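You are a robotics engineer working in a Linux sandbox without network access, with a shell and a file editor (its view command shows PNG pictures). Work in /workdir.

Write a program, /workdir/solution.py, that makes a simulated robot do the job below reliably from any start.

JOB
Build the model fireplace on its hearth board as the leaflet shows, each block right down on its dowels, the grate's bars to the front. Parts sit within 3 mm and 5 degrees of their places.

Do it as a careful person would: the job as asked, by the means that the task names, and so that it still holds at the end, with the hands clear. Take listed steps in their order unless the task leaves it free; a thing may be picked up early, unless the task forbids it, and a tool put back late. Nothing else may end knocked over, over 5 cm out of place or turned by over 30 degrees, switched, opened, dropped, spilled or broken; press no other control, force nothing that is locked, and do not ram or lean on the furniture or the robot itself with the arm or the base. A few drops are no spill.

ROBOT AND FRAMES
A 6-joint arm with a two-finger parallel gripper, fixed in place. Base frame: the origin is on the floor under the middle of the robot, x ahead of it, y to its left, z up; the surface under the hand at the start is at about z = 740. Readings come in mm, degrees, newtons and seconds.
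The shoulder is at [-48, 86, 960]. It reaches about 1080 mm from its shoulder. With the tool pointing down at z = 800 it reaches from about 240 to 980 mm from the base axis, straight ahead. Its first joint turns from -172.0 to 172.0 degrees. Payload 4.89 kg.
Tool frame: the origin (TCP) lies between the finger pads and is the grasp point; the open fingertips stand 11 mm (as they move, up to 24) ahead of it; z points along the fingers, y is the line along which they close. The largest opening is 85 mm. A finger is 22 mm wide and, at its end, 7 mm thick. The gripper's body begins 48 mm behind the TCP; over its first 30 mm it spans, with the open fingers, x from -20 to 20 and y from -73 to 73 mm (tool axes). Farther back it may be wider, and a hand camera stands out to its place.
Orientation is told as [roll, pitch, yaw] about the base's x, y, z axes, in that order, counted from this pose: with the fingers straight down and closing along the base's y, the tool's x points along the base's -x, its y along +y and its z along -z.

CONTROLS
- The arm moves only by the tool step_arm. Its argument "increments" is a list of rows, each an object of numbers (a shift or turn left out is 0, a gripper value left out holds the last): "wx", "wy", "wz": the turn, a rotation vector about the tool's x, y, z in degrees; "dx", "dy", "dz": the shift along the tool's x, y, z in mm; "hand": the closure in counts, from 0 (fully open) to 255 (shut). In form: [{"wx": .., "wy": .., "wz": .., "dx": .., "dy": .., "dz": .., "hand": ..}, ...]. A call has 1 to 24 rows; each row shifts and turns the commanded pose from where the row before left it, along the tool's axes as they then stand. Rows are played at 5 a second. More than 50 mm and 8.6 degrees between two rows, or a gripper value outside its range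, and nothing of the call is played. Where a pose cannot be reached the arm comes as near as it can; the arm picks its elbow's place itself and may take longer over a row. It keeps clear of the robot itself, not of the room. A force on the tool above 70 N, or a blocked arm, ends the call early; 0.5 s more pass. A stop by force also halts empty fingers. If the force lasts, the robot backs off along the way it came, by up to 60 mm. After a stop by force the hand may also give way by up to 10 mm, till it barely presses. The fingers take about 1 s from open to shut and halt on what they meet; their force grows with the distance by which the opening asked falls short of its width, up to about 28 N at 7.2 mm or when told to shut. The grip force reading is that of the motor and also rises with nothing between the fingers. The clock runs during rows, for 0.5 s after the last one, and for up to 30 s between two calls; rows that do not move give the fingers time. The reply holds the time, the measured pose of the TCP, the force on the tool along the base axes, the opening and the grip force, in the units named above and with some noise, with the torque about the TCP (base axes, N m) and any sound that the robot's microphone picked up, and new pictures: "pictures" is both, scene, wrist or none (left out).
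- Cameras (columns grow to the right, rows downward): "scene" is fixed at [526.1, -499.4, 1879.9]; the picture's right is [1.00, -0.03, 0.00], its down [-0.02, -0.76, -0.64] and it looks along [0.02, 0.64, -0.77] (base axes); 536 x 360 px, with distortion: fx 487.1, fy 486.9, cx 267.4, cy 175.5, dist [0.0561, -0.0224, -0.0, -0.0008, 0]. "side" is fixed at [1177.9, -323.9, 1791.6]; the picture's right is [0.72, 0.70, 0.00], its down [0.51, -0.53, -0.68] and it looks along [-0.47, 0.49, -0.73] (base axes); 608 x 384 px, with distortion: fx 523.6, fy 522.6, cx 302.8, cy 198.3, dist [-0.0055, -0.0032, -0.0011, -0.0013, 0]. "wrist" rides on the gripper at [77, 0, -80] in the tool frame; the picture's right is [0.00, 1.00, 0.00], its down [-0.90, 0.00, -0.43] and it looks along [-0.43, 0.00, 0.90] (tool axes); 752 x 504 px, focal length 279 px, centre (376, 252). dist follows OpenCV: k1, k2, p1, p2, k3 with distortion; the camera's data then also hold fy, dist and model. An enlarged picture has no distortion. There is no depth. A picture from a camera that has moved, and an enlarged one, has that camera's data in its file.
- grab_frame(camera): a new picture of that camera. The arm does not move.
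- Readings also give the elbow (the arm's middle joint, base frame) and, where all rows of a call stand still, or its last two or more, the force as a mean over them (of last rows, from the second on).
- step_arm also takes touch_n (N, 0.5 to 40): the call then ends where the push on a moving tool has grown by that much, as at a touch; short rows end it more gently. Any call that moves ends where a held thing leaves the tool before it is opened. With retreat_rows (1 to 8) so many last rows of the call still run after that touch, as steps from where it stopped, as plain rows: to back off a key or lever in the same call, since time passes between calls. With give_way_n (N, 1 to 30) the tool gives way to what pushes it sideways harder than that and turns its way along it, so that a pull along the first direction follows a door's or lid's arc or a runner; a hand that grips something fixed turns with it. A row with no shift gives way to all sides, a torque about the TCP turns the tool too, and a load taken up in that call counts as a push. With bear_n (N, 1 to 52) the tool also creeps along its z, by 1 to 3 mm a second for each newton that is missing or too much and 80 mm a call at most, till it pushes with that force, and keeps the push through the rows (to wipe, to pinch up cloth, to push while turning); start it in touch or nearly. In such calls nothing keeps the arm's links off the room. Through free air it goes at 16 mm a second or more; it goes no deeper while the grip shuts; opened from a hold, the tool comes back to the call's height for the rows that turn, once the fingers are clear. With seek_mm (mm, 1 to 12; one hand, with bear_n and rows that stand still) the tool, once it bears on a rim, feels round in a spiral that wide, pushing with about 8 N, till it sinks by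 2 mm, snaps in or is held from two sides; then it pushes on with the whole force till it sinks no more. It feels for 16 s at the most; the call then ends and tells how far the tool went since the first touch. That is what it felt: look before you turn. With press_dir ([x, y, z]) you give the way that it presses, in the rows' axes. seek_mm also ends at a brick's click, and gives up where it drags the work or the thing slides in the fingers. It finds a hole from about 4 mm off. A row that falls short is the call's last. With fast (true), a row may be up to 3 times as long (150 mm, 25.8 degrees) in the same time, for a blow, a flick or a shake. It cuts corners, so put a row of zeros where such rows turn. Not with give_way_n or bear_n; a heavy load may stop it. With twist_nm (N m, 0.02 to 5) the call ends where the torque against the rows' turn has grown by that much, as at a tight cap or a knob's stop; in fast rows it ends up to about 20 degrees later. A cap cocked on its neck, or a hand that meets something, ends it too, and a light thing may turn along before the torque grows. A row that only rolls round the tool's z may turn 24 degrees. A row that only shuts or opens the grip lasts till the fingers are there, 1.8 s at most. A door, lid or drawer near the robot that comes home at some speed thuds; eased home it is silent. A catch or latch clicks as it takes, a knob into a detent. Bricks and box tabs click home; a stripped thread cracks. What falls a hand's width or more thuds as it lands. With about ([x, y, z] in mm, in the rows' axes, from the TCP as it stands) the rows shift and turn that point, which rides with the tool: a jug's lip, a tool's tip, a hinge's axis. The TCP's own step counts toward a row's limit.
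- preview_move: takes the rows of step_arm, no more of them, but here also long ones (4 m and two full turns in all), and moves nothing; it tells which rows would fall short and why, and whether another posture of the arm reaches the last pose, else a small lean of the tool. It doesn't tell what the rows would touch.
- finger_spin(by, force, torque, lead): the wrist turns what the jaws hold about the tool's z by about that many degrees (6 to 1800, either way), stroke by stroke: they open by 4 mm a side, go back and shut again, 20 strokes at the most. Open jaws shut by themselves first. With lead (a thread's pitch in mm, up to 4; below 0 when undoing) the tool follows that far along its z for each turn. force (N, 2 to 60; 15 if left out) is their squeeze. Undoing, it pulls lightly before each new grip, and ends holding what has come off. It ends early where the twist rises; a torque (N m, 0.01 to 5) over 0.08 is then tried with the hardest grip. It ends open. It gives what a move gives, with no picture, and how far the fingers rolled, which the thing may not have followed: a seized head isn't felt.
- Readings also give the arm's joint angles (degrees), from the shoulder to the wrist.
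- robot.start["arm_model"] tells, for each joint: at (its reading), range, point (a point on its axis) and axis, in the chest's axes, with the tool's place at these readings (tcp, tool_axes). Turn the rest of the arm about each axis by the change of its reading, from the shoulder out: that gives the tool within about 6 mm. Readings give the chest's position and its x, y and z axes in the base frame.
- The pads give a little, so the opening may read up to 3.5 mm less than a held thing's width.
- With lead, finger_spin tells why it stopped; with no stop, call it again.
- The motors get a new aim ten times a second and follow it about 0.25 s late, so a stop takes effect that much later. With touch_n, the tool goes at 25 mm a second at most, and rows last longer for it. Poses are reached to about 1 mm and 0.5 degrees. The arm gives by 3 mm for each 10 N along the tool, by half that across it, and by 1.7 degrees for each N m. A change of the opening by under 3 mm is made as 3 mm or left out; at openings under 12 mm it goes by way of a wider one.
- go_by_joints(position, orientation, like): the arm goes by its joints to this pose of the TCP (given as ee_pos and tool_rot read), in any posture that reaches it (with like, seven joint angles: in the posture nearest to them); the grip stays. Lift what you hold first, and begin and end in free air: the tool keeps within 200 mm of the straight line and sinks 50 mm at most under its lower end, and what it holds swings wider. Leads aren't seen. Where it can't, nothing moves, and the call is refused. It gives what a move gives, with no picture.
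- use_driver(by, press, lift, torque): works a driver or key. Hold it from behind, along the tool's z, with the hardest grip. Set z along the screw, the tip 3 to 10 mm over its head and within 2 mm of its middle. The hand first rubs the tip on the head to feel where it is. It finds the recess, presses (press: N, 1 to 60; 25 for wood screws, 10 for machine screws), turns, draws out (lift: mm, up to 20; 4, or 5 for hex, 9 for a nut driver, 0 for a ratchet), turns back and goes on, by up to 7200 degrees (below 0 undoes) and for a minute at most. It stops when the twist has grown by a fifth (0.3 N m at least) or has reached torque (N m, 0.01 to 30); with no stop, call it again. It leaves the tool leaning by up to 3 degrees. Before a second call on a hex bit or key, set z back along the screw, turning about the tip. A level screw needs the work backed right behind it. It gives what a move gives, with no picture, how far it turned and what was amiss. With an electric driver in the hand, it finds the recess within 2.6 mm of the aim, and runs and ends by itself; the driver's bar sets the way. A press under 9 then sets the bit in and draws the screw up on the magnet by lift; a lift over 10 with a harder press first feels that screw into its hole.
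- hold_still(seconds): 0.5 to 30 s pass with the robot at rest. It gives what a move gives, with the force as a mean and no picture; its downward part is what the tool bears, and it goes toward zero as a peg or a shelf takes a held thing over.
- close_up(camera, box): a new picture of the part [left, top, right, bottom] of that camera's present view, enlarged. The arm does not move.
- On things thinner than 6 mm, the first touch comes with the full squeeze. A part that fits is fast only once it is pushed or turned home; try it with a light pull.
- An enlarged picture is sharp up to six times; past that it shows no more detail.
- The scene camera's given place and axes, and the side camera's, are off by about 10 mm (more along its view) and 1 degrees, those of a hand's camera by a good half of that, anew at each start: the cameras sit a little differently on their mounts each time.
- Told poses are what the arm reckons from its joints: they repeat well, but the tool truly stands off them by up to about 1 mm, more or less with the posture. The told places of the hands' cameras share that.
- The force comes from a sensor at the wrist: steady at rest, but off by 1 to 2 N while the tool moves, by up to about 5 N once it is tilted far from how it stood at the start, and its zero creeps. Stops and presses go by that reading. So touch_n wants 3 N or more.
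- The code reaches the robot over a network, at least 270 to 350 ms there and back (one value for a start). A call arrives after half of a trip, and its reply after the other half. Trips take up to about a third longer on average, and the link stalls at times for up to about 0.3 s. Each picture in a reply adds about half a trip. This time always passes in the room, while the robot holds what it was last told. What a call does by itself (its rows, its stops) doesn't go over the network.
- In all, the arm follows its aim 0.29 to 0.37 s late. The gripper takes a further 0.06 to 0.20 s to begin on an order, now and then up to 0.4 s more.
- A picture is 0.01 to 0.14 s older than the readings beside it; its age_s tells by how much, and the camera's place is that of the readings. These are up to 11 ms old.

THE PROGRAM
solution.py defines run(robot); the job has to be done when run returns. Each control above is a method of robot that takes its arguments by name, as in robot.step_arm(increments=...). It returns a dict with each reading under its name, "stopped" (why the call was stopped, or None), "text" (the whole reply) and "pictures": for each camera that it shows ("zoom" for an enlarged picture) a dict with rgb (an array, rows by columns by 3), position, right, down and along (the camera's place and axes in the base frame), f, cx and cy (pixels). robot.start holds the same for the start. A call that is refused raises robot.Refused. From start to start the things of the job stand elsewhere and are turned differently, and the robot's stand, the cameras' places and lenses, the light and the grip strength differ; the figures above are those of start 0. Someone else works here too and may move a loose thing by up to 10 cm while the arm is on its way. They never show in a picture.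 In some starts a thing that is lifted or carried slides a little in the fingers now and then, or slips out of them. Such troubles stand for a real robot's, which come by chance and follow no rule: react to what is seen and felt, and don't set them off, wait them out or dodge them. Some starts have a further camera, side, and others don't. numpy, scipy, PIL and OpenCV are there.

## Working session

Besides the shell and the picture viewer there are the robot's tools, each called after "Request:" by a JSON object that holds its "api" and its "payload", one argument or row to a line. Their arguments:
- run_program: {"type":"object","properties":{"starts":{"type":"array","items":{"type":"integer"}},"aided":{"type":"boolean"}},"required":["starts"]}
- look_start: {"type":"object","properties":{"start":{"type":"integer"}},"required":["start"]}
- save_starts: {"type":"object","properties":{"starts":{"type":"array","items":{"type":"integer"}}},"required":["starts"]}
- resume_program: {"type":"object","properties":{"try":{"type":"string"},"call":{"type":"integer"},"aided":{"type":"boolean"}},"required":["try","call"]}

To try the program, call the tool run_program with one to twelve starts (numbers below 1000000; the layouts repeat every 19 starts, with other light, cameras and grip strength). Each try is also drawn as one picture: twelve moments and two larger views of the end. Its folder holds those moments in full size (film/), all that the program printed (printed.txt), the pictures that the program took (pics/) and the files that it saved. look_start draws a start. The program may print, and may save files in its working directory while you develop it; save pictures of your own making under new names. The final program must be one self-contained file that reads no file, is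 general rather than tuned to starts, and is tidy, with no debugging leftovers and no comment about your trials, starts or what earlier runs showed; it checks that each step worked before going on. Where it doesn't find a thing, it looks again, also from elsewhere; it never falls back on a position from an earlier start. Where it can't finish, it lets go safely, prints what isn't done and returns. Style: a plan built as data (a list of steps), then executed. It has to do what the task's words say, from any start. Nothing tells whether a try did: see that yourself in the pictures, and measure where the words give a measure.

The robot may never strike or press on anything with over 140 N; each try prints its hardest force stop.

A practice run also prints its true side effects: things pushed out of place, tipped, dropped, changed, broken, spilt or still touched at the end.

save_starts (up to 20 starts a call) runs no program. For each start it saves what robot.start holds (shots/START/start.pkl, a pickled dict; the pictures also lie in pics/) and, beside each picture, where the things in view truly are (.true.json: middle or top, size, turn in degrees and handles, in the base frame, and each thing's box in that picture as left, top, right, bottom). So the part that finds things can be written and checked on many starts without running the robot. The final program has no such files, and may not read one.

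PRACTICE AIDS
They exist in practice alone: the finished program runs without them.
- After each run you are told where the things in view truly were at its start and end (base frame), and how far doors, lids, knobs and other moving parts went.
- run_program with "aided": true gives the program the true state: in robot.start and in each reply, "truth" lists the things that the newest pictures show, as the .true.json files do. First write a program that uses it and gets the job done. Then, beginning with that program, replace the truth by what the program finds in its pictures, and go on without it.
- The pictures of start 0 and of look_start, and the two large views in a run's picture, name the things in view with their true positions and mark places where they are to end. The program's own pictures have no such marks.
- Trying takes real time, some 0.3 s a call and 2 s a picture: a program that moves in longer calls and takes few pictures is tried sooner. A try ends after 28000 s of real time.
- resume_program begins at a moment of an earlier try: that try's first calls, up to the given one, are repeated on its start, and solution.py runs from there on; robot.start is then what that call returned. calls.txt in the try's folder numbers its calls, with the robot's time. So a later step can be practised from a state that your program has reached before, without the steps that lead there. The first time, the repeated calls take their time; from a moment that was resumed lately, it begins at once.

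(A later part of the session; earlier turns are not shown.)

```bash
cd /workdir; cat tmp/h_drop2.py
```

```text
class _Stop(BaseException): pass
_rng=None; _dropped=set(); _last=[None]
_carry=Builder.carry
def _carry2(self,target,height):
    global _rng
    if _rng is None: _rng=np.random.default_rng(int(abs(self.robot.start['ee_pos'][0]*1000+self.robot.start['ee_pos'][1]*10))+SEED)
    n=len(self.done); load=self.load
    if _rng.random()>CHANCE[n]: return _carry(self,target,height)
    _dropped.add(n)
    path=self.room.carry(self.arm.aim,raised(load.tool(target),height),load.grasp.hand(),hanging(load.kind,load.held))
    k=int(_rng.integers(0,len(path))); first=max(0,k-16); self.arm.follow(path[:first]); chunk=path[first:k+3]
    rows=[dict(zip(("dx","dy","dz","wx","wy","wz"),map(float,numbers(inverse(a)@b)))) for a,b in zip([self.arm.aim]+chunk,chunk)]
    rows[k-first]['hand']=int(max(0,(OPEN-load.grasp.width-14)*3))
    self.arm._call(rows); self.arm.aim=self.arm.at; self.arm.set_width(0)
    note('DROPPED %s row %d/%d'%(load.kind.name,k,len(path)),None,None,0,numbers(inverse(self.room.hearth.pose)@path[k]@load.held)[:3]); _last[0]=load.kind
    raise Trouble('fall')
Builder.carry=_carry2
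_stock=Builder.take_stock; _lost=[0]
def _stock2(self,kinds):
    _stock(self,kinds)
    lost=Counter(kinds)-Counter(t.kind for t in self.room.loose)
    known=self.room.loose+[Thing(s.kind,self.places(s)[0]) for s in self.done]
    for k in set(lost)|({_last[0]} if _last[0] else set()):
        for t in _B.truth:
            if t['name'].endswith(k.name):
                near=min([np.linalg.norm(p.middle-t['centre']) for p in known if p.kind is k],default=999)
                note('LANDED '+k.name,None,None,near,[*apply(inverse(self.room.hearth.pose),t['centre']),t['tilt']])
                if k in lost and near>15:
                    _lost[0]+=1
                    if _lost[0]==3: note('lost',self.inspect(np.array(t['centre']))+self.scan(),Thing(k,pose(*t['centre']))); print('LOST',k.name); raise _Stop
    if not lost: _lost[0]=0
    _last[0]=None
Builder.take_stock=_stock2
_run0=_run
def _run(robot):
    try: _run0(robot)
    except _Stop: pass
SEED=2; CHANCE=[.25,.2,.2,.3,.3,.3,.35,.35,.35,.35,.35,.35]
```

```bash
cd /workdir && cat build.sh && cat tmp/h_drop2.py && cat tmp/hooks.py && ls runs | tail -15
```

```text
#!/bin/sh
# with a dev file: keep the note lines; without: the final program
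if [ -n "$1" ]; then cat src/[0-9]*.py "$@" > solution.py
else cat src/[0-9]*.py | grep -Ev '^\s*note(_sure)?\(' > solution.py; fi
python3 -m py_compile solution.py
class _Stop(BaseException): pass
_rng=None; _dropped=set(); _last=[None]
_carry=Builder.carry
def _carry2(self,target,height):
    global _rng
    if _rng is None: _rng=np.random.default_rng(int(abs(self.robot.start['ee_pos'][0]*1000+self.robot.start['ee_pos'][1]*10))+SEED)
    n=len(self.done); load=self.load
    if _rng.random()>CHANCE[n]: return _carry(self,target,height)
    _dropped.add(n)
    path=self.room.carry(self.arm.aim,raised(load.tool(target),height),load.grasp.hand(),hanging(load.kind,load.held))
    k=int(_rng.integers(0,len(path))); first=max(0,k-16); self.arm.follow(path[:first]); chunk=path[first:k+3]
    rows=[dict(zip(("dx","dy","dz","wx","wy","wz"),map(float,numbers(inverse(a)@b)))) for a,b in zip([self.arm.aim]+chunk,chunk)]
    rows[k-first]['hand']=int(max(0,(OPEN-load.grasp.width-14)*3))
    self.arm._call(rows); self.arm.aim=self.arm.at; self.arm.set_width(0)
    note('DROPPED %s row %d/%d'%(load.kind.name,k,len(path)),None,None,0,numbers(inverse(self.room.hearth.pose)@path[k]@load.held)[:3]); _last[0]=load.kind
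    raise Trouble('fall')
Builder.carry=_carry2
_stock=Builder.take_stock; _lost=[0]
def _stock2(self,kinds):
    _stock(self,kinds)
    lost=Counter(kinds)-Counter(t.kind for t in self.room.loose)
    known=self.room.loose+[Thing(s.kind,self.places(s)[0]) for s in self.done]
    for k in set(lost)|({_last[0]} if _last[0] else set()):
        for t in _B.truth:
            if t['name'].endswith(k.name):
                near=min([np.linalg.norm(p.middle-t['centre']) for p in known if p.kind is k],default=999)
                note('LANDED '+k.name,None,None,near,[*apply(inverse(self.room.hearth.pose),t['centre']),t['tilt']])
                if k in lost and near>15:
                    _lost[0]+=1
                    if _lost[0]==3: note('lost',self.inspect(np.array(t['centre']))+self.scan(),Thing(k,pose(*t['centre']))); print('LOST',k.name); raise _Stop
    if not lost: _lost[0]=0
    _last[0]=None
Builder.take_stock=_stock2
_run0=_run
def _run(robot):
    try: _run0(robot)
    except _Stop: pass
SEED=2; CHANCE=[.25,.2,.2,.3,.3,.3,.35,.35,.35,.35,.35,.35]

import pickle, time, traceback, io, sys
_said=["fall","something has been moved"]; import warnings; warnings.simplefilter("ignore")
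_log=open('log.txt','w'); _n=[0]
_View_init=View.__init__
def _vi(self,camera,picture,hand=None):
    _View_init(self,camera,picture,hand); self.picture=picture; self.w=round(_B.arm.width)
View.__init__=_vi
def note_sure(t,s): t.sure=s
def _pack(v):
    p={k:v.picture[k] for k in('position','right','down','along','f','cx','cy')}
    p['jpg']=cv2.imencode('.png',v.picture['rgb'])[1]
    return p,(v.w,v.hand.pose)
def note(tag,view=None,thing=None,value=0,vec=()):
    _n[0]+=1
    tr=''
    if thing is not None and _B.truth and tag!='lookout':
        pts=thing.kind.points if thing.kind.name!='hearth board' else HEARTH.points
        mid=apply(thing.pose,(pts.min(0)+pts.max(0))/2)
        c=[t for t in _B.truth if t['name'].endswith(thing.kind.name)]
        if c:
            t=min(c,key=lambda t:np.linalg.norm(t['centre']-mid))
            tr='true-est(tool) %s yaw %.0f tilt %s'%(np.round((t['centre']-mid)@_B.arm.at[:3,:3],1).tolist(),(t['yaw']-heading(thing.pose[:,0])+90)%180-90,t['tilt'])
    print(f'{_n[0]:3d} c{_B.calls if _B else 0} {tag:10s} {float(value):.2f}',np.round(np.array(vec,float),1).tolist(),tr,file=_log,flush=True)
    if tag.startswith("TROUBLE") and tag[8:] not in _said: _said.append(tag[8:]); print('c%d'%_B.calls,tag[8:70])
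    if view is not None and len(view if isinstance(view,list) else [0]):
        vs=view if isinstance(view,list) else [view]; cam=vs[0].camera
        pickle.dump(dict(views=[_pack(v) for v in vs],kind=thing and thing.kind.name,pose=thing and thing.pose,mount=cam.mount,zoom=cam.zoom,wood=cam.wood,hearth=_B.room.hearth.pose,done=[s.name for s in _B.done],truth=_B.truth,
            clutter=[(s.own,s.frame) for t in _B.room.fixtures if t.kind.name=='clutter' for s in t.kind.solids],
            things=[(t.kind.name,t.pose,t.kind.size) for t in _B.room.things()]),open(f'n{_n[0]:03d}_{tag}.pkl','wb'))
_B=None; _CAP=[1000,3300]; _T0=time.time()
class _Capped(BaseException): pass
_bi=Builder.__init__
def _merge(new):
    T=_B.truth=list(_B.truth or []); fresh=[]
    for t in new:
        same=[x for x in T if x['name']==t['name'] and not any(x is f for f in fresh)]
        full=len([x for x in T if x['name']==t['name']])>=(2 if t['name'] in('log rack','brick pier') else 1)
        if same:
            x=min(same,key=lambda x:np.linalg.norm(np.subtract(x['centre'],t['centre'])))
            if full or np.linalg.norm(np.subtract(x['centre'],t['centre']))<12: T[:]=[y for y in T if y is not x]
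        T.append(t); fresh.append(t)
class _Count:
    def __init__(s,r): s.r=r
    def __getattr__(s,k):
        v=getattr(s.r,k)
        if k in('step_arm','close_up','grab_frame','hold_still'):
            def f(**kw):
                _B.calls+=1
                if _B.calls>_CAP[0] or time.time()-_T0>_CAP[1]: raise _Capped
                out=v(**kw)
                if out.get('truth'): _merge(out['truth'])
                if out.get('stopped') and 'as much as was asked' not in out['stopped']: print('    stop c%d:'%_B.calls,out['stopped'][:110],np.round(numbers(inverse(_B.room.hearth.pose)@_B.in_hand().pose)[:3]) if _B.load else '',file=_log,flush=True)
                return out
            return f
        return v
def _binit(self,robot,plan):
    global _B; _B=self; self.calls=0; self.truth=None; _bi(self,_Count(robot),plan)
Builder.__init__=_binit
_run=run
def run(robot):
    t0=time.time()
    if 'arm_model' in robot.start: pickle.dump({k:robot.start[k] for k in('arm_model','chest position','ee_pos')},open('start.pkl','wb'))
    try: _run(robot)
    except _Capped: print('CAPPED, done',len(_B.done))
    except Exception: traceback.print_exc(file=_log); _log.flush(); print('EXC',sys.exc_info()[1])
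    print('calls',_B.calls,'t',_B.arm.reading['time_s'],'real',round(time.time()-t0))
038_start1011
039_start1000
040_start1000
041_start362
041_start363
041_start364
041_start365
041_start366
041_start367
041_start368
041_start369
041_start370
041_start371
041_start372
041_start383
```

```bash
cd /workdir && sed -i 's/^SEED=2; CHANCE=.*/SEED=3; CHANCE=[.15]*12/' tmp/h_drop2.py && ./build.sh tmp/hooks.py tmp/h_drop2.py && wc -l solution.py
```

```text
2473 solution.py
```

Request:
{"api": "run_program", "payload": {
  "starts": [400,401,402,403,404,405,406,407,408,409,410,411],
  "aided": true
}}

```text
start 400: the program ran to its end; ended at 1713 s after 669 calls; force stops 0; side effects: none; picture: runs/042_start400/film.png
truly, at the start (base frame, mm): hearth board middle [628.0, 223.0, 762.0], turned -42.0 degrees; log rack middle [467.0, 344.0, 751.0], turned -130.0 degrees; brick pier middle [488.0, 128.0, 782.0], turned 67.0 degrees; log rack middle [570.0, 121.0, 751.0], turned -163.0 degrees; brick pier middle [689.0, 18.0, 782.0], turned 170.0 degrees; fire grate middle [465.0, 410.0, 750.0], turned -65.0 degrees; chimney breast middle [741.0, -41.0, 779.0], turned 165.0 degrees; brick wall panel middle [584.0, 527.0, 779.0], turned -42.0 degrees; brick lintel middle [965.0, 27.0, 751.0], turned -17.0 degrees; wide chimney block middle [409.0, 276.0, 771.0], turned -169.0 degrees; slim chimney block middle [876.0, -45.0, 772.0], turned -89.0 degrees; chimney coping middle [398.0, 382.0, 749.0], turned -118.0 degrees; chimney pot middle [663.0, -102.0, 751.0], turned 36.0 degrees; glue bottle middle [396.0, 679.0, 827.0], turned -35.0 degrees; leaflet middle [785.0, 313.0, 885.0], turned -45.0 degrees
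truly, at the end (base frame, mm): hearth board middle [628.0, 223.0, 762.0], turned -42.0 degrees; log rack middle [602.0, 267.0, 788.0], turned -42.0 degrees; brick pier middle [700.0, 190.0, 819.0], turned 138.0 degrees; log rack middle [672.0, 205.0, 788.0], turned -41.0 degrees; brick pier middle [586.0, 291.0, 819.0], turned 138.0 degrees; fire grate middle [641.0, 238.0, 787.0], turned -42.0 degrees; chimney breast middle [634.0, 230.0, 816.0], turned -42.0 degrees; brick wall panel middle [656.0, 255.0, 816.0], turned 138.0 degrees; brick lintel middle [643.0, 240.0, 866.0], turned -42.0 degrees; wide chimney block middle [643.0, 240.0, 901.0], turned 138.0 degrees; slim chimney block middle [643.0, 240.0, 957.0], turned -41.0 degrees; chimney coping middle [643.0, 241.0, 991.0], turned -42.0 degrees; chimney pot middle [643.0, 241.0, 1005.0], turned 40.0 degrees; leaflet middle [785.0, 313.0, 885.0], turned -45.0 degrees
truly, parts that move: door lever turns from 0 (shut) to 40 (open) degrees: -0 at the start, -0 to -0 on the way, -0 at the end
c141 stopped in row 4: the held thing left the tool; the commanded 
c247 the wall panel is no longer where it was
The fireplace is built.
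calls 669 t 1712.6 real 2207

start 401: the program ran to its end; ended at 1498 s after 649 calls; force stops 0; side effects: none; picture: runs/042_start401/film.png
truly, at the start (base frame, mm): hearth board middle [590.0, 239.0, 762.0], turned -44.0 degrees; log rack middle [558.0, 101.0, 751.0], turned -21.0 degrees; brick pier middle [385.0, 256.0, 782.0], turned -54.0 degrees; log rack middle [674.0, -92.0, 751.0], turned -131.0 degrees; brick pier middle [808.0, -204.0, 782.0], turned 59.0 degrees; fire grate middle [300.0, 360.0, 750.0], turned -50.0 degrees; chimney breast middle [704.0, -8.0, 779.0], turned -122.0 degrees; brick wall panel middle [463.0, 546.0, 779.0], turned -46.0 degrees; brick lintel middle [940.0, 69.0, 751.0], turned -169.0 degrees; wide chimney block middle [364.0, 490.0, 771.0], turned 125.0 degrees; slim chimney block middle [800.0, 9.0, 772.0], turned 21.0 degrees; chimney coping middle [224.0, 412.0, 749.0], turned 133.0 degrees; chimney pot middle [752.0, -111.0, 751.0], turned 114.0 degrees; leaflet middle [737.0, 357.0, 885.0], turned -47.0 degrees
truly, at the end (base frame, mm): hearth board middle [590.0, 239.0, 762.0], turned -44.0 degrees; log rack middle [566.0, 284.0, 788.0], turned -44.0 degrees; brick pier middle [551.0, 308.0, 819.0], turned -43.0 degrees; log rack middle [634.0, 219.0, 788.0], turned -44.0 degrees; brick pier middle [660.0, 202.0, 819.0], turned 136.0 degrees; fire grate middle [604.0, 253.0, 787.0], turned -44.0 degrees; chimney breast middle [596.0, 245.0, 816.0], turned -44.0 degrees; brick wall panel middle [619.0, 269.0, 816.0], turned -44.0 degrees; brick lintel middle [606.0, 255.0, 866.0], turned -44.0 degrees; wide chimney block middle [606.0, 255.0, 901.0], turned 136.0 degrees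; slim chimney block middle [606.0, 255.0, 957.0], turned -44.0 degrees; chimney coping middle [606.0, 255.0, 991.0], turned 136.0 degrees; chimney pot middle [606.0, 255.0, 1005.0], turned 127.0 degrees; leaflet middle [737.0, 357.0, 885.0], turned -47.0 degrees
The fireplace is built.
calls 649 t 1497.1 real 1987

start 402: the program ran to its end; ended at 1198 s after 573 calls; force stops 0; side effects: none; picture: runs/042_start402/film.png
truly, at the start (base frame, mm): hearth board middle [691.0, 308.0, 762.0], turned 113.0 degrees; log rack middle [443.0, 697.0, 751.0], turned -51.0 degrees; brick pier middle [437.0, 559.0, 782.0], turned 161.0 degrees; log rack middle [899.0, 122.0, 751.0], turned 18.0 degrees; brick pier middle [890.0, 42.0, 782.0], turned -170.0 degrees; fire grate middle [476.0, 501.0, 750.0], turned 171.0 degrees; chimney breast middle [762.0, 80.0, 779.0], turned -134.0 degrees; brick wall panel middle [590.0, 650.0, 779.0], turned -35.0 degrees; brick lintel middle [1086.0, 211.0, 751.0], turned -43.0 degrees; wide chimney block middle [586.0, 510.0, 771.0], turned -21.0 degrees; slim chimney block middle [950.0, 190.0, 772.0], turned -134.0 degrees; chimney coping middle [376.0, 602.0, 749.0], turned 166.0 degrees; chimney pot middle [1042.0, 165.0, 751.0], turned -98.0 degrees
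truly, at the end (base frame, mm): hearth board middle [692.0, 308.0, 762.0], turned 113.0 degrees; log rack middle [696.0, 258.0, 788.0], turned 113.0 degrees; brick pier middle [701.0, 229.0, 819.0], turned 113.0 degrees; log rack middle [659.0, 345.0, 788.0], turned 113.0 degrees; brick pier middle [641.0, 369.0, 819.0], turned 113.0 degrees; fire grate middle [674.0, 300.0, 787.0], turned 114.0 degrees; chimney breast middle [684.0, 305.0, 816.0], turned 113.0 degrees; brick wall panel middle [653.0, 291.0, 816.0], turned -66.0 degrees; brick lintel middle [671.0, 299.0, 866.0], turned -67.0 degrees; wide chimney block middle [671.0, 299.0, 901.0], turned -67.0 degrees; slim chimney block middle [672.0, 299.0, 957.0], turned -66.0 degrees; chimney coping middle [672.0, 299.0, 991.0], turned 113.0 degrees; chimney pot middle [672.0, 299.0, 1005.0], turned -100.0 degrees; leaflet middle [855.0, 467.0, 885.0], turned -51.0 degrees
truly, parts that move: door lever turns from 0 (shut) to 40 (open) degrees: -0 at the start, -0 to -0 on the way, -0 at the end
The fireplace is built.
calls 573 t 1197.8 real 1601

start 403: the program ran to its end; ended at 1563 s after 641 calls; force stops 0; side effects: none; picture: runs/042_start403/film.png
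truly, at the start (base frame, mm): hearth board middle [564.0, 302.0, 762.0], turned -55.0 degrees; log rack middle [509.0, 117.0, 751.0], turned -132.0 degrees; brick pier middle [274.0, 417.0, 782.0], turned 27.0 degrees; log rack middle [556.0, 59.0, 751.0], turned 128.0 degrees; brick pier middle [797.0, -10.0, 782.0], turned 143.0 degrees; fire grate middle [320.0, 461.0, 750.0], turned -110.0 degrees; chimney breast middle [393.0, 266.0, 779.0], turned -177.0 degrees; brick wall panel middle [436.0, 620.0, 779.0], turned -21.0 degrees; brick lintel middle [814.0, 142.0, 751.0], turned -44.0 degrees; wide chimney block middle [389.0, 512.0, 771.0], turned 172.0 degrees; slim chimney block middle [744.0, 88.0, 772.0], turned -107.0 degrees; chimney coping middle [328.0, 370.0, 749.0], turned 53.0 degrees; chimney pot middle [873.0, 220.0, 751.0], turned 102.0 degrees; door lever middle [-130.0, 538.0, 1021.0], turned to -0.0 degrees (shut 0.0, open 40.0); glue bottle middle [325.0, 820.0, 827.0], turned -35.0 degrees
truly, at the end (base frame, mm): hearth board middle [564.0, 302.0, 762.0], turned -55.0 degrees; log rack middle [550.0, 350.0, 788.0], turned -55.0 degrees; brick pier middle [626.0, 253.0, 819.0], turned -55.0 degrees; log rack middle [604.0, 272.0, 788.0], turned -56.0 degrees; brick pier middle [539.0, 377.0, 819.0], turned 125.0 degrees; fire grate middle [581.0, 313.0, 787.0], turned -55.0 degrees; chimney breast middle [571.0, 307.0, 816.0], turned -56.0 degrees; brick wall panel middle [599.0, 326.0, 816.0], turned -56.0 degrees; brick lintel middle [582.0, 315.0, 866.0], turned -55.0 degrees; wide chimney block middle [583.0, 315.0, 901.0], turned 124.0 degrees; slim chimney block middle [583.0, 315.0, 957.0], turned -55.0 degrees; chimney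 coping middle [582.0, 315.0, 991.0], turned 125.0 degrees; chimney pot middle [582.0, 315.0, 1005.0], turned 110.0 degrees; leaflet middle [714.0, 452.0, 885.0], turned -43.0 degrees
truly, parts that move: door lever turns from 0 (shut) to 40 (open) degrees: -0 at the start, -0 to -0 on the way, -0 at the end
c526 stopped in row 13: the held thing left the tool; the commanded
The fireplace is built.
calls 641 t 1562.1 real 2042

start 404: the program ran to its end; ended at 1665 s after 723 calls; force stops 0; side effects: none; picture: runs/042_start404/film.png
truly, at the start (base frame, mm): hearth board middle [580.0, 247.0, 762.0], turned -54.0 degrees; log rack middle [297.0, 565.0, 751.0], turned 7.0 degrees; brick pier middle [454.0, 167.0, 782.0], turned 144.0 degrees; log rack middle [542.0, 89.0, 751.0], turned -121.0 degrees; brick pier middle [666.0, 59.0, 782.0], turned 3.0 degrees; fire grate middle [357.0, 304.0, 750.0], turned -54.0 degrees; chimney breast middle [860.0, -68.0, 779.0], turned 66.0 degrees; brick wall panel middle [427.0, 577.0, 779.0], turned -30.0 degrees; brick lintel middle [926.0, 137.0, 751.0], turned -34.0 degrees; wide chimney block middle [380.0, 478.0, 771.0], turned 135.0 degrees; slim chimney block middle [727.0, -31.0, 772.0], turned -1.0 degrees; chimney coping middle [274.0, 460.0, 749.0], turned -153.0 degrees; chimney pot middle [787.0, -114.0, 751.0], turned 70.0 degrees; leaflet middle [682.0, 403.0, 885.0], turned -44.0 degrees; glue bottle middle [325.0, 750.0, 827.0], turned -35.0 degrees
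truly, at the end (base frame, mm): hearth board middle [580.0, 247.0, 762.0], turned -54.0 degrees; log rack middle [564.0, 295.0, 788.0], turned -54.0 degrees; brick pier middle [553.0, 321.0, 819.0], turned 127.0 degrees; log rack middle [620.0, 220.0, 788.0], turned -54.0 degrees; brick pier middle [643.0, 199.0, 819.0], turned 126.0 degrees; fire grate middle [596.0, 259.0, 787.0], turned -54.0 degrees; chimney breast middle [587.0, 252.0, 816.0], turned -54.0 degrees; brick wall panel middle [614.0, 272.0, 816.0], turned -54.0 degrees; brick lintel middle [598.0, 260.0, 866.0], turned -53.0 degrees; wide chimney block middle [598.0, 260.0, 901.0], turned 126.0 degrees; slim chimney block middle [599.0, 260.0, 957.0], turned -54.0 degrees; chimney coping middle [599.0, 260.0, 991.0], turned 126.0 degrees; chimney pot middle [599.0, 260.0, 1005.0], turned 73.0 degrees; leaflet middle [682.0, 403.0, 885.0], turned -44.0 degrees
truly, parts that move: door lever turns from 0 (shut) to 40 (open) degrees: -0 at the start, -0 to -0 on the way, -0 at the end
c224 stopped in row 4: the held thing left the tool; the commanded 
c562 stopped in row 7: the held thing left the tool; the commanded 
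The fireplace is built.
calls 723 t 1664.3 real 2059

start 405: the program ran to its end; ended at 1208 s after 521 calls; force stops 0; side effects: none; picture: runs/042_start405/film.png
truly, at the start (base frame, mm): hearth board middle [520.0, 302.0, 762.0], turned -43.0 degrees; log rack middle [401.0, 512.0, 751.0], turned 67.0 degrees; brick pier middle [286.0, 326.0, 782.0], turned -105.0 degrees; log rack middle [390.0, 244.0, 751.0], turned 150.0 degrees; brick pier middle [472.0, 144.0, 782.0], turned -39.0 degrees; fire grate middle [347.0, 381.0, 750.0], turned -84.0 degrees; chimney breast middle [661.0, 132.0, 779.0], turned -47.0 degrees; brick wall panel middle [430.0, 640.0, 779.0], turned -73.0 degrees; brick lintel middle [743.0, -102.0, 751.0], turned -86.0 degrees; wide chimney block middle [305.0, 462.0, 771.0], turned 67.0 degrees; slim chimney block middle [836.0, 7.0, 772.0], turned -139.0 degrees; chimney coping middle [178.0, 455.0, 749.0], turned 6.0 degrees; chimney pot middle [533.0, 47.0, 751.0], turned 59.0 degrees; glue bottle middle [255.0, 820.0, 827.0], turned -35.0 degrees; door lever middle [-200.0, 538.0, 1021.0], turned to -0.0 degrees (shut 0.0, open 40.0)
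truly, at the end (base frame, mm): hearth board middle [522.0, 259.0, 762.0], turned -44.0 degrees; log rack middle [499.0, 302.0, 788.0], turned -44.0 degrees; brick pier middle [593.0, 222.0, 819.0], turned -43.0 degrees; log rack middle [567.0, 237.0, 788.0], turned -43.0 degrees; brick pier middle [483.0, 328.0, 819.0], turned -44.0 degrees; fire grate middle [536.0, 273.0, 787.0], turned -44.0 degrees; chimney breast middle [528.0, 265.0, 816.0], turned -44.0 degrees; brick wall panel middle [551.0, 289.0, 816.0], turned -44.0 degrees; brick lintel middle [538.0, 275.0, 866.0], turned -44.0 degrees; wide chimney block middle [538.0, 275.0, 901.0], turned 136.0 degrees; slim chimney block middle [538.0, 275.0, 957.0], turned 136.0 degrees; chimney coping middle [538.0, 275.0, 991.0], turned -43.0 degrees; chimney pot middle [538.0, 275.0, 1005.0], turned 63.0 degrees; leaflet middle [707.0, 375.0, 885.0], turned -43.0 degrees
truly, parts that move: door lever turns from 0 (shut) to 40 (open) degrees: -0 at the start, -0 to -0 on the way, -0 at the end
The fireplace is built.
calls 521 t 1207.7 real 1604

start 406: the program ran to its end; ended at 1705 s after 690 calls; force stops 0; side effects: none; picture: runs/042_start406/film.png
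truly, at the start (base frame, mm): hearth board middle [755.0, 382.0, 762.0], turned -48.0 degrees; log rack middle [734.0, 221.0, 751.0], turned -107.0 degrees; brick pier middle [477.0, 680.0, 782.0], turned 144.0 degrees; log rack middle [639.0, 224.0, 751.0], turned -153.0 degrees; brick pier middle [882.0, 142.0, 782.0], turned -169.0 degrees; fire grate middle [419.0, 492.0, 750.0], turned -77.0 degrees; chimney breast middle [769.0, 150.0, 779.0], turned 47.0 degrees; brick wall panel middle [631.0, 689.0, 779.0], turned -18.0 degrees; brick lintel middle [1063.0, 196.0, 751.0], turned 41.0 degrees; wide chimney block middle [533.0, 566.0, 771.0], turned -96.0 degrees; slim chimney block middle [943.0, 48.0, 772.0], turned 37.0 degrees; chimney coping middle [376.0, 697.0, 749.0], turned -103.0 degrees; chimney pot middle [1082.0, 5.0, 751.0], turned 140.0 degrees
truly, at the end (base frame, mm): hearth board middle [755.0, 382.0, 762.0], turned -48.0 degrees; log rack middle [798.0, 358.0, 788.0], turned -48.0 degrees; brick pier middle [823.0, 340.0, 819.0], turned -48.0 degrees; log rack middle [736.0, 427.0, 788.0], turned -47.0 degrees; brick pier middle [721.0, 453.0, 819.0], turned 132.0 degrees; fire grate middle [770.0, 396.0, 787.0], turned -48.0 degrees; chimney breast middle [761.0, 387.0, 816.0], turned -48.0 degrees; brick wall panel middle [787.0, 410.0, 816.0], turned 132.0 degrees; brick lintel middle [771.0, 397.0, 866.0], turned -48.0 degrees; wide chimney block middle [772.0, 397.0, 901.0], turned -48.0 degrees; slim chimney block middle [772.0, 397.0, 957.0], turned -48.0 degrees; chimney coping middle [771.0, 397.0, 991.0], turned -48.0 degrees; chimney pot middle [771.0, 397.0, 1005.0], turned 131.0 degrees; leaflet middle [880.0, 496.0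, 885.0], turned -46.0 degrees
truly, parts that move: door lever turns from 0 (shut) to 40 (open) degrees: -0 at the start, -0 to -0 on the way, -0 at the end
The fireplace is built.
calls 690 t 1704.2 real 2109

start 407: the program ran to its end; ended at 1439 s after 624 calls; force stops 0; side effects: none; picture: runs/042_start407/film.png
truly, at the start (base frame, mm): hearth board middle [648.0, 234.0, 762.0], turned -63.0 degrees; log rack middle [300.0, 530.0, 751.0], turned 123.0 degrees; brick pier middle [482.0, 187.0, 782.0], turned 59.0 degrees; log rack middle [964.0, -79.0, 751.0], turned 102.0 degrees; brick pier middle [758.0, -82.0, 782.0], turned -24.0 degrees; fire grate middle [374.0, 464.0, 750.0], turned -94.0 degrees; chimney breast middle [819.0, 85.0, 779.0], turned 47.0 degrees; brick wall panel middle [510.0, 540.0, 779.0], turned -63.0 degrees; brick lintel middle [953.0, 110.0, 751.0], turned -29.0 degrees; wide chimney block middle [491.0, 402.0, 771.0], turned -133.0 degrees; slim chimney block middle [846.0, 0.0, 772.0], turned 37.0 degrees; chimney coping middle [286.0, 418.0, 749.0], turned -88.0 degrees; chimney pot middle [889.0, -57.0, 751.0], turned -94.0 degrees; door lever middle [-59.0, 467.0, 1021.0], turned to -0.0 degrees (shut 0.0, open 40.0)
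truly, at the end (base frame, mm): hearth board middle [648.0, 234.0, 762.0], turned -63.0 degrees; log rack middle [683.0, 198.0, 788.0], turned -63.0 degrees; brick pier middle [703.0, 176.0, 819.0], turned 117.0 degrees; log rack middle [641.0, 284.0, 788.0], turned -63.0 degrees; brick pier middle [634.0, 312.0, 819.0], turned -63.0 degrees; fire grate middle [666.0, 243.0, 787.0], turned -63.0 degrees; chimney breast middle [656.0, 238.0, 816.0], turned -63.0 degrees; brick wall panel middle [686.0, 253.0, 816.0], turned -63.0 degrees; brick lintel middle [668.0, 244.0, 866.0], turned -63.0 degrees; wide chimney block middle [668.0, 244.0, 901.0], turned -63.0 degrees; slim chimney block middle [668.0, 244.0, 957.0], turned 116.0 degrees; chimney coping middle [668.0, 244.0, 991.0], turned -63.0 degrees; chimney pot middle [668.0, 244.0, 1005.0], turned -106.0 degrees; leaflet middle [770.0, 388.0, 885.0], turned -45.0 degrees
truly, parts that move: door lever turns from 0 (shut) to 40 (open) degrees: -0 at the start, -0 to -0 on the way, -0 at the end
The fireplace is built.
calls 624 t 1438.8 real 1833

start 408: the program ran to its end; ended at 1452 s after 600 calls; force stops 0; side effects: none; picture: runs/042_start408/film.png
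truly, at the start (base frame, mm): hearth board middle [547.0, 394.0, 762.0], turned -46.0 degrees; log rack middle [375.0, 522.0, 751.0], turned -45.0 degrees; brick pier middle [480.0, 682.0, 782.0], turned -116.0 degrees; log rack middle [712.0, 150.0, 751.0], turned -164.0 degrees; brick pier middle [858.0, 268.0, 782.0], turned -158.0 degrees; fire grate middle [289.0, 425.0, 750.0], turned 60.0 degrees; chimney breast middle [524.0, 229.0, 779.0], turned -144.0 degrees; brick wall panel middle [510.0, 744.0, 779.0], turned -48.0 degrees; brick lintel middle [810.0, 191.0, 751.0], turned -32.0 degrees; wide chimney block middle [357.0, 598.0, 771.0], turned -26.0 degrees; slim chimney block middle [649.0, 220.0, 772.0], turned -163.0 degrees; chimney coping middle [351.0, 389.0, 749.0], turned -96.0 degrees; chimney pot middle [794.0, 47.0, 751.0], turned -21.0 degrees
truly, at the end (base frame, mm): hearth board middle [548.0, 394.0, 762.0], turned -46.0 degrees; log rack middle [526.0, 439.0, 788.0], turned -47.0 degrees; brick pier middle [616.0, 354.0, 819.0], turned -46.0 degrees; log rack middle [590.0, 371.0, 788.0], turned -46.0 degrees; brick pier middle [511.0, 464.0, 819.0], turned 134.0 degrees; fire grate middle [562.0, 407.0, 787.0], turned -46.0 degrees; chimney breast middle [553.0, 400.0, 816.0], turned -46.0 degrees; brick wall panel middle [578.0, 423.0, 816.0], turned 134.0 degrees; brick lintel middle [563.0, 410.0, 866.0], turned -46.0 degrees; wide chimney block middle [563.0, 410.0, 901.0], turned -46.0 degrees; slim chimney block middle [564.0, 410.0, 957.0], turned 134.0 degrees; chimney coping middle [564.0, 410.0, 991.0], turned -46.0 degrees; chimney pot middle [563.0, 410.0, 1005.0], turned -27.0 degrees; leaflet middle [687.0, 503.0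, 885.0], turned -43.0 degrees
truly, parts that move: door lever turns from 0 (shut) to 40 (open) degrees: -0 at the start, -0 to -0 on the way, -0 at the end
c321 the arm fell short
The fireplace is built.
calls 600 t 1450.8 real 2012

start 409: the program ran to its end; ended at 1615 s after 656 calls; force stops 0; side effects: none; picture: runs/042_start409/film.png
truly, at the start (base frame, mm): hearth board middle [552.0, 299.0, 762.0], turned -47.0 degrees; log rack middle [169.0, 469.0, 751.0], turned -57.0 degrees; brick pier middle [452.0, 223.0, 782.0], turned 167.0 degrees; log rack middle [866.0, 126.0, 751.0], turned 113.0 degrees; brick pier middle [848.0, -27.0, 782.0], turned 64.0 degrees; fire grate middle [435.0, 438.0, 750.0], turned 35.0 degrees; chimney breast middle [776.0, 190.0, 779.0], turned 56.0 degrees; brick wall panel middle [393.0, 602.0, 779.0], turned -35.0 degrees; brick lintel middle [903.0, 233.0, 751.0], turned -48.0 degrees; wide chimney block middle [380.0, 395.0, 771.0], turned -51.0 degrees; slim chimney block middle [778.0, 84.0, 772.0], turned -158.0 degrees; chimney coping middle [305.0, 565.0, 749.0], turned 160.0 degrees; chimney pot middle [624.0, 21.0, 751.0], turned -162.0 degrees; leaflet middle [686.0, 473.0, 885.0], turned -45.0 degrees
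truly, at the end (base frame, mm): hearth board middle [552.0, 299.0, 762.0], turned -47.0 degrees; log rack middle [531.0, 345.0, 788.0], turned -47.0 degrees; brick pier middle [517.0, 371.0, 819.0], turned 133.0 degrees; log rack middle [596.0, 277.0, 788.0], turned -46.0 degrees; brick pier middle [620.0, 259.0, 819.0], turned 133.0 degrees; fire grate middle [566.0, 313.0, 787.0], turned -46.0 degrees; chimney breast middle [558.0, 305.0, 816.0], turned -47.0 degrees; brick wall panel middle [583.0, 328.0, 816.0], turned -47.0 degrees; brick lintel middle [568.0, 316.0, 866.0], turned -47.0 degrees; wide chimney block middle [568.0, 316.0, 901.0], turned -47.0 degrees; slim chimney block middle [568.0, 316.0, 957.0], turned 133.0 degrees; chimney coping middle [568.0, 316.0, 991.0], turned 133.0 degrees; chimney pot middle [568.0, 316.0, 1005.0], turned -168.0 degrees; leaflet middle [686.0, 473.0, 885.0], turned -45.0 degrees
truly, parts that move: door lever turns from 0 (shut) to 40 (open) degrees: -0 at the start, -0 to -0 on the way, -0 at the end
The fireplace is built.
calls 656 t 1614.4 real 2099

start 410: the program ran to its end; ended at 1308 s after 566 calls; force stops 0; side effects: none; picture: runs/042_start410/film.png
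truly, at the start (base frame, mm): hearth board middle [620.0, 259.0, 762.0], turned 141.0 degrees; log rack middle [480.0, 214.0, 751.0], turned 161.0 degrees; brick pier middle [438.0, 559.0, 782.0], turned 142.0 degrees; log rack middle [665.0, 53.0, 751.0], turned -22.0 degrees; brick pier middle [834.0, -94.0, 782.0], turned 18.0 degrees; fire grate middle [439.0, 278.0, 750.0], turned 42.0 degrees; chimney breast middle [519.0, 138.0, 779.0], turned 113.0 degrees; brick wall panel middle [521.0, 477.0, 779.0], turned -40.0 degrees; brick lintel middle [1013.0, 80.0, 751.0], turned -137.0 degrees; wide chimney block middle [445.0, 452.0, 771.0], turned -39.0 degrees; slim chimney block middle [886.0, 57.0, 772.0], turned 87.0 degrees; chimney coping middle [535.0, 567.0, 749.0], turned -105.0 degrees; chimney pot middle [833.0, 167.0, 751.0], turned 166.0 degrees; leaflet middle [802.0, 351.0, 885.0], turned -43.0 degrees
truly, at the end (base frame, mm): hearth board middle [620.0, 259.0, 762.0], turned 141.0 degrees; log rack middle [647.0, 217.0, 788.0], turned 141.0 degrees; brick pier middle [665.0, 193.0, 819.0], turned 141.0 degrees; log rack middle [574.0, 276.0, 788.0], turned 141.0 degrees; brick pier middle [547.0, 289.0, 819.0], turned -39.0 degrees; fire grate middle [609.0, 244.0, 787.0], turned 141.0 degrees; chimney breast middle [615.0, 252.0, 816.0], turned 141.0 degrees; brick wall panel middle [594.0, 226.0, 816.0], turned -39.0 degrees; brick lintel middle [606.0, 241.0, 866.0], turned 141.0 degrees; wide chimney block middle [606.0, 241.0, 901.0], turned -39.0 degrees; slim chimney block middle [606.0, 241.0, 957.0], turned 141.0 degrees; chimney coping middle [606.0, 241.0, 991.0], turned -39.0 degrees; chimney pot middle [606.0, 242.0, 1005.0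], turned 163.0 degrees; leaflet middle [802.0, 351.0, 885.0], turned -43.0 degrees
truly, parts that move: door lever turns from 0 (shut) to 40 (open) degrees: -0 at the start, -0 to -0 on the way, -0 at the end
The fireplace is built.
calls 566 t 1307.4 real 1769

start 411: the program ran to its end; ended at 2390 s after 910 calls; force stops 0; side effects: none; picture: runs/042_start411/film.png
truly, at the start (base frame, mm): hearth board middle [593.0, 303.0, 762.0], turned 148.0 degrees; log rack middle [275.0, 597.0, 751.0], turned 110.0 degrees; brick pier middle [381.0, 383.0, 782.0], turned -142.0 degrees; log rack middle [750.0, 190.0, 751.0], turned -133.0 degrees; brick pier middle [778.0, 124.0, 782.0], turned -142.0 degrees; fire grate middle [380.0, 305.0, 750.0], turned -137.0 degrees; chimney breast middle [857.0, 160.0, 779.0], turned 22.0 degrees; brick wall panel middle [442.0, 570.0, 779.0], turned -39.0 degrees; brick lintel middle [949.0, 99.0, 751.0], turned -126.0 degrees; wide chimney block middle [363.0, 493.0, 771.0], turned -10.0 degrees; slim chimney block middle [715.0, 102.0, 772.0], turned -68.0 degrees; chimney coping middle [272.0, 467.0, 749.0], turned -63.0 degrees; chimney pot middle [486.0, 156.0, 751.0], turned -144.0 degrees; door lever middle [-94.0, 502.0, 1021.0], turned to -0.0 degrees (shut 0.0, open 40.0); glue bottle middle [360.0, 785.0, 827.0], turned -35.0 degrees
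truly, at the end (base frame, mm): hearth board middle [593.0, 303.0, 762.0], turned 148.0 degrees; log rack middle [624.0, 265.0, 788.0], turned 148.0 degrees; brick pier middle [517.0, 324.0, 819.0], turned 148.0 degrees; log rack middle [545.0, 315.0, 788.0], turned 148.0 degrees; brick pier middle [646.0, 244.0, 819.0], turned 148.0 degrees; fire grate middle [583.0, 286.0, 787.0], turned 147.0 degrees; chimney breast middle [589.0, 296.0, 816.0], turned 148.0 degrees; brick wall panel middle [571.0, 268.0, 816.0], turned 148.0 degrees; brick lintel middle [581.0, 284.0, 866.0], turned 148.0 degrees; wide chimney block middle [581.0, 284.0, 901.0], turned -32.0 degrees; slim chimney block middle [581.0, 284.0, 957.0], turned -32.0 degrees; chimney coping middle [581.0, 284.0, 991.0], turned -32.0 degrees; chimney pot middle [581.0, 284.0, 1005.0], turned -146.0 degrees; leaflet middle [734.0, 423.0, 885.0], turned -45.0 degrees
truly, parts that move: door lever turns from 0 (shut) to 40 (open) degrees: -0 at the start, -0 to -0 on the way, -0 at the end
c292 stopped in row 3: the held thing left the tool; the commanded 
c359 stopped in row 4: the held thing left the tool; the commanded 
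c599 stopped in row 6: the held thing left the tool; the commanded 
The fireplace is built.
calls 910 t 2389.2 real 2738
```

```bash
cd /workdir; grep -c DROPPED runs/042_start*/log.txt; grep -n -B8 -A6 "fell short" runs/042_start408/log.txt | cut -c1-200
```

```text
runs/042_start400/log.txt:1
runs/042_start401/log.txt:4
runs/042_start402/log.txt:1
runs/042_start403/log.txt:2
runs/042_start404/log.txt:1
runs/042_start405/log.txt:2
runs/042_start406/log.txt:3
runs/042_start407/log.txt:4
runs/042_start408/log.txt:1
runs/042_start409/log.txt:5
runs/042_start410/log.txt:3
runs/042_start411/log.txt:4
109-109 c305 survey     5.00 [10.0, 6.8, 7.7, 7.2, 7.9, 7.3, 8.8] 
110-110 c308 fallen wall panel 0.78 [7.0, 0.0, -10.0, 0.1] true-est(tool) [0.5, 0.9, -0.1] yaw 0 tilt 90
111-111 c308 survey     6.00 [10.0, 6.8, 7.7, 7.2, 7.9, 7.3, 8.8, 7.4] 
112-112 c308 == wall panel 0.00 [-151.0, 0.0, -90.0, -41.3, -12.6, 38.8, 44.8, 140.3, 0.0, -10.0, 0.0] 
113-113 c311 lookout    0.00 [] 
114-114 c314 pre        0.92 [-0.1, 0.0, 0.3, -0.0, 0.2, -0.0, 20.0] true-est(tool) [-0.6, -0.7, 0.1] yaw 0 tilt 90
115-115 c317 grip       -0.10 [-0.2, -0.1, -0.2, 0.0, 0.0, 0.2] 
116-116 c318 gripped    0.00 [] true-est(tool) [-0.4, -0.7, 0.5] yaw 0 tilt 90
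117:117 c321 TROUBLE the arm fell short 0.00 [] 
118-118 c324 held       0.90 [0.0, 0.0, 0.0, 0.0, 0.0, 0.0] true-est(tool) [0.2, 0.2, 0.2] yaw 21 tilt 90
119-119 c327 settle     1.03 [0.2, 0.7, 0.6, 0.1, -0.1, -0.0] 
120-120 c328 settle     0.14 [0.3, 0.1, -0.2, 0.1, -0.1, -0.0] 
121-121 c329 stand      1.00 [-0.0] 
122-122 c348 survey     5.00 [9.6, 6.9, 7.3, 7.4, 7.6, 7.8, 8.6] 
123-123 c354 fallen wall panel 0.68 [7.5, -10.0, 0.0, -0.1] true-est(tool) [0.4, -1.1, 0.7] yaw 22 tilt 90
```

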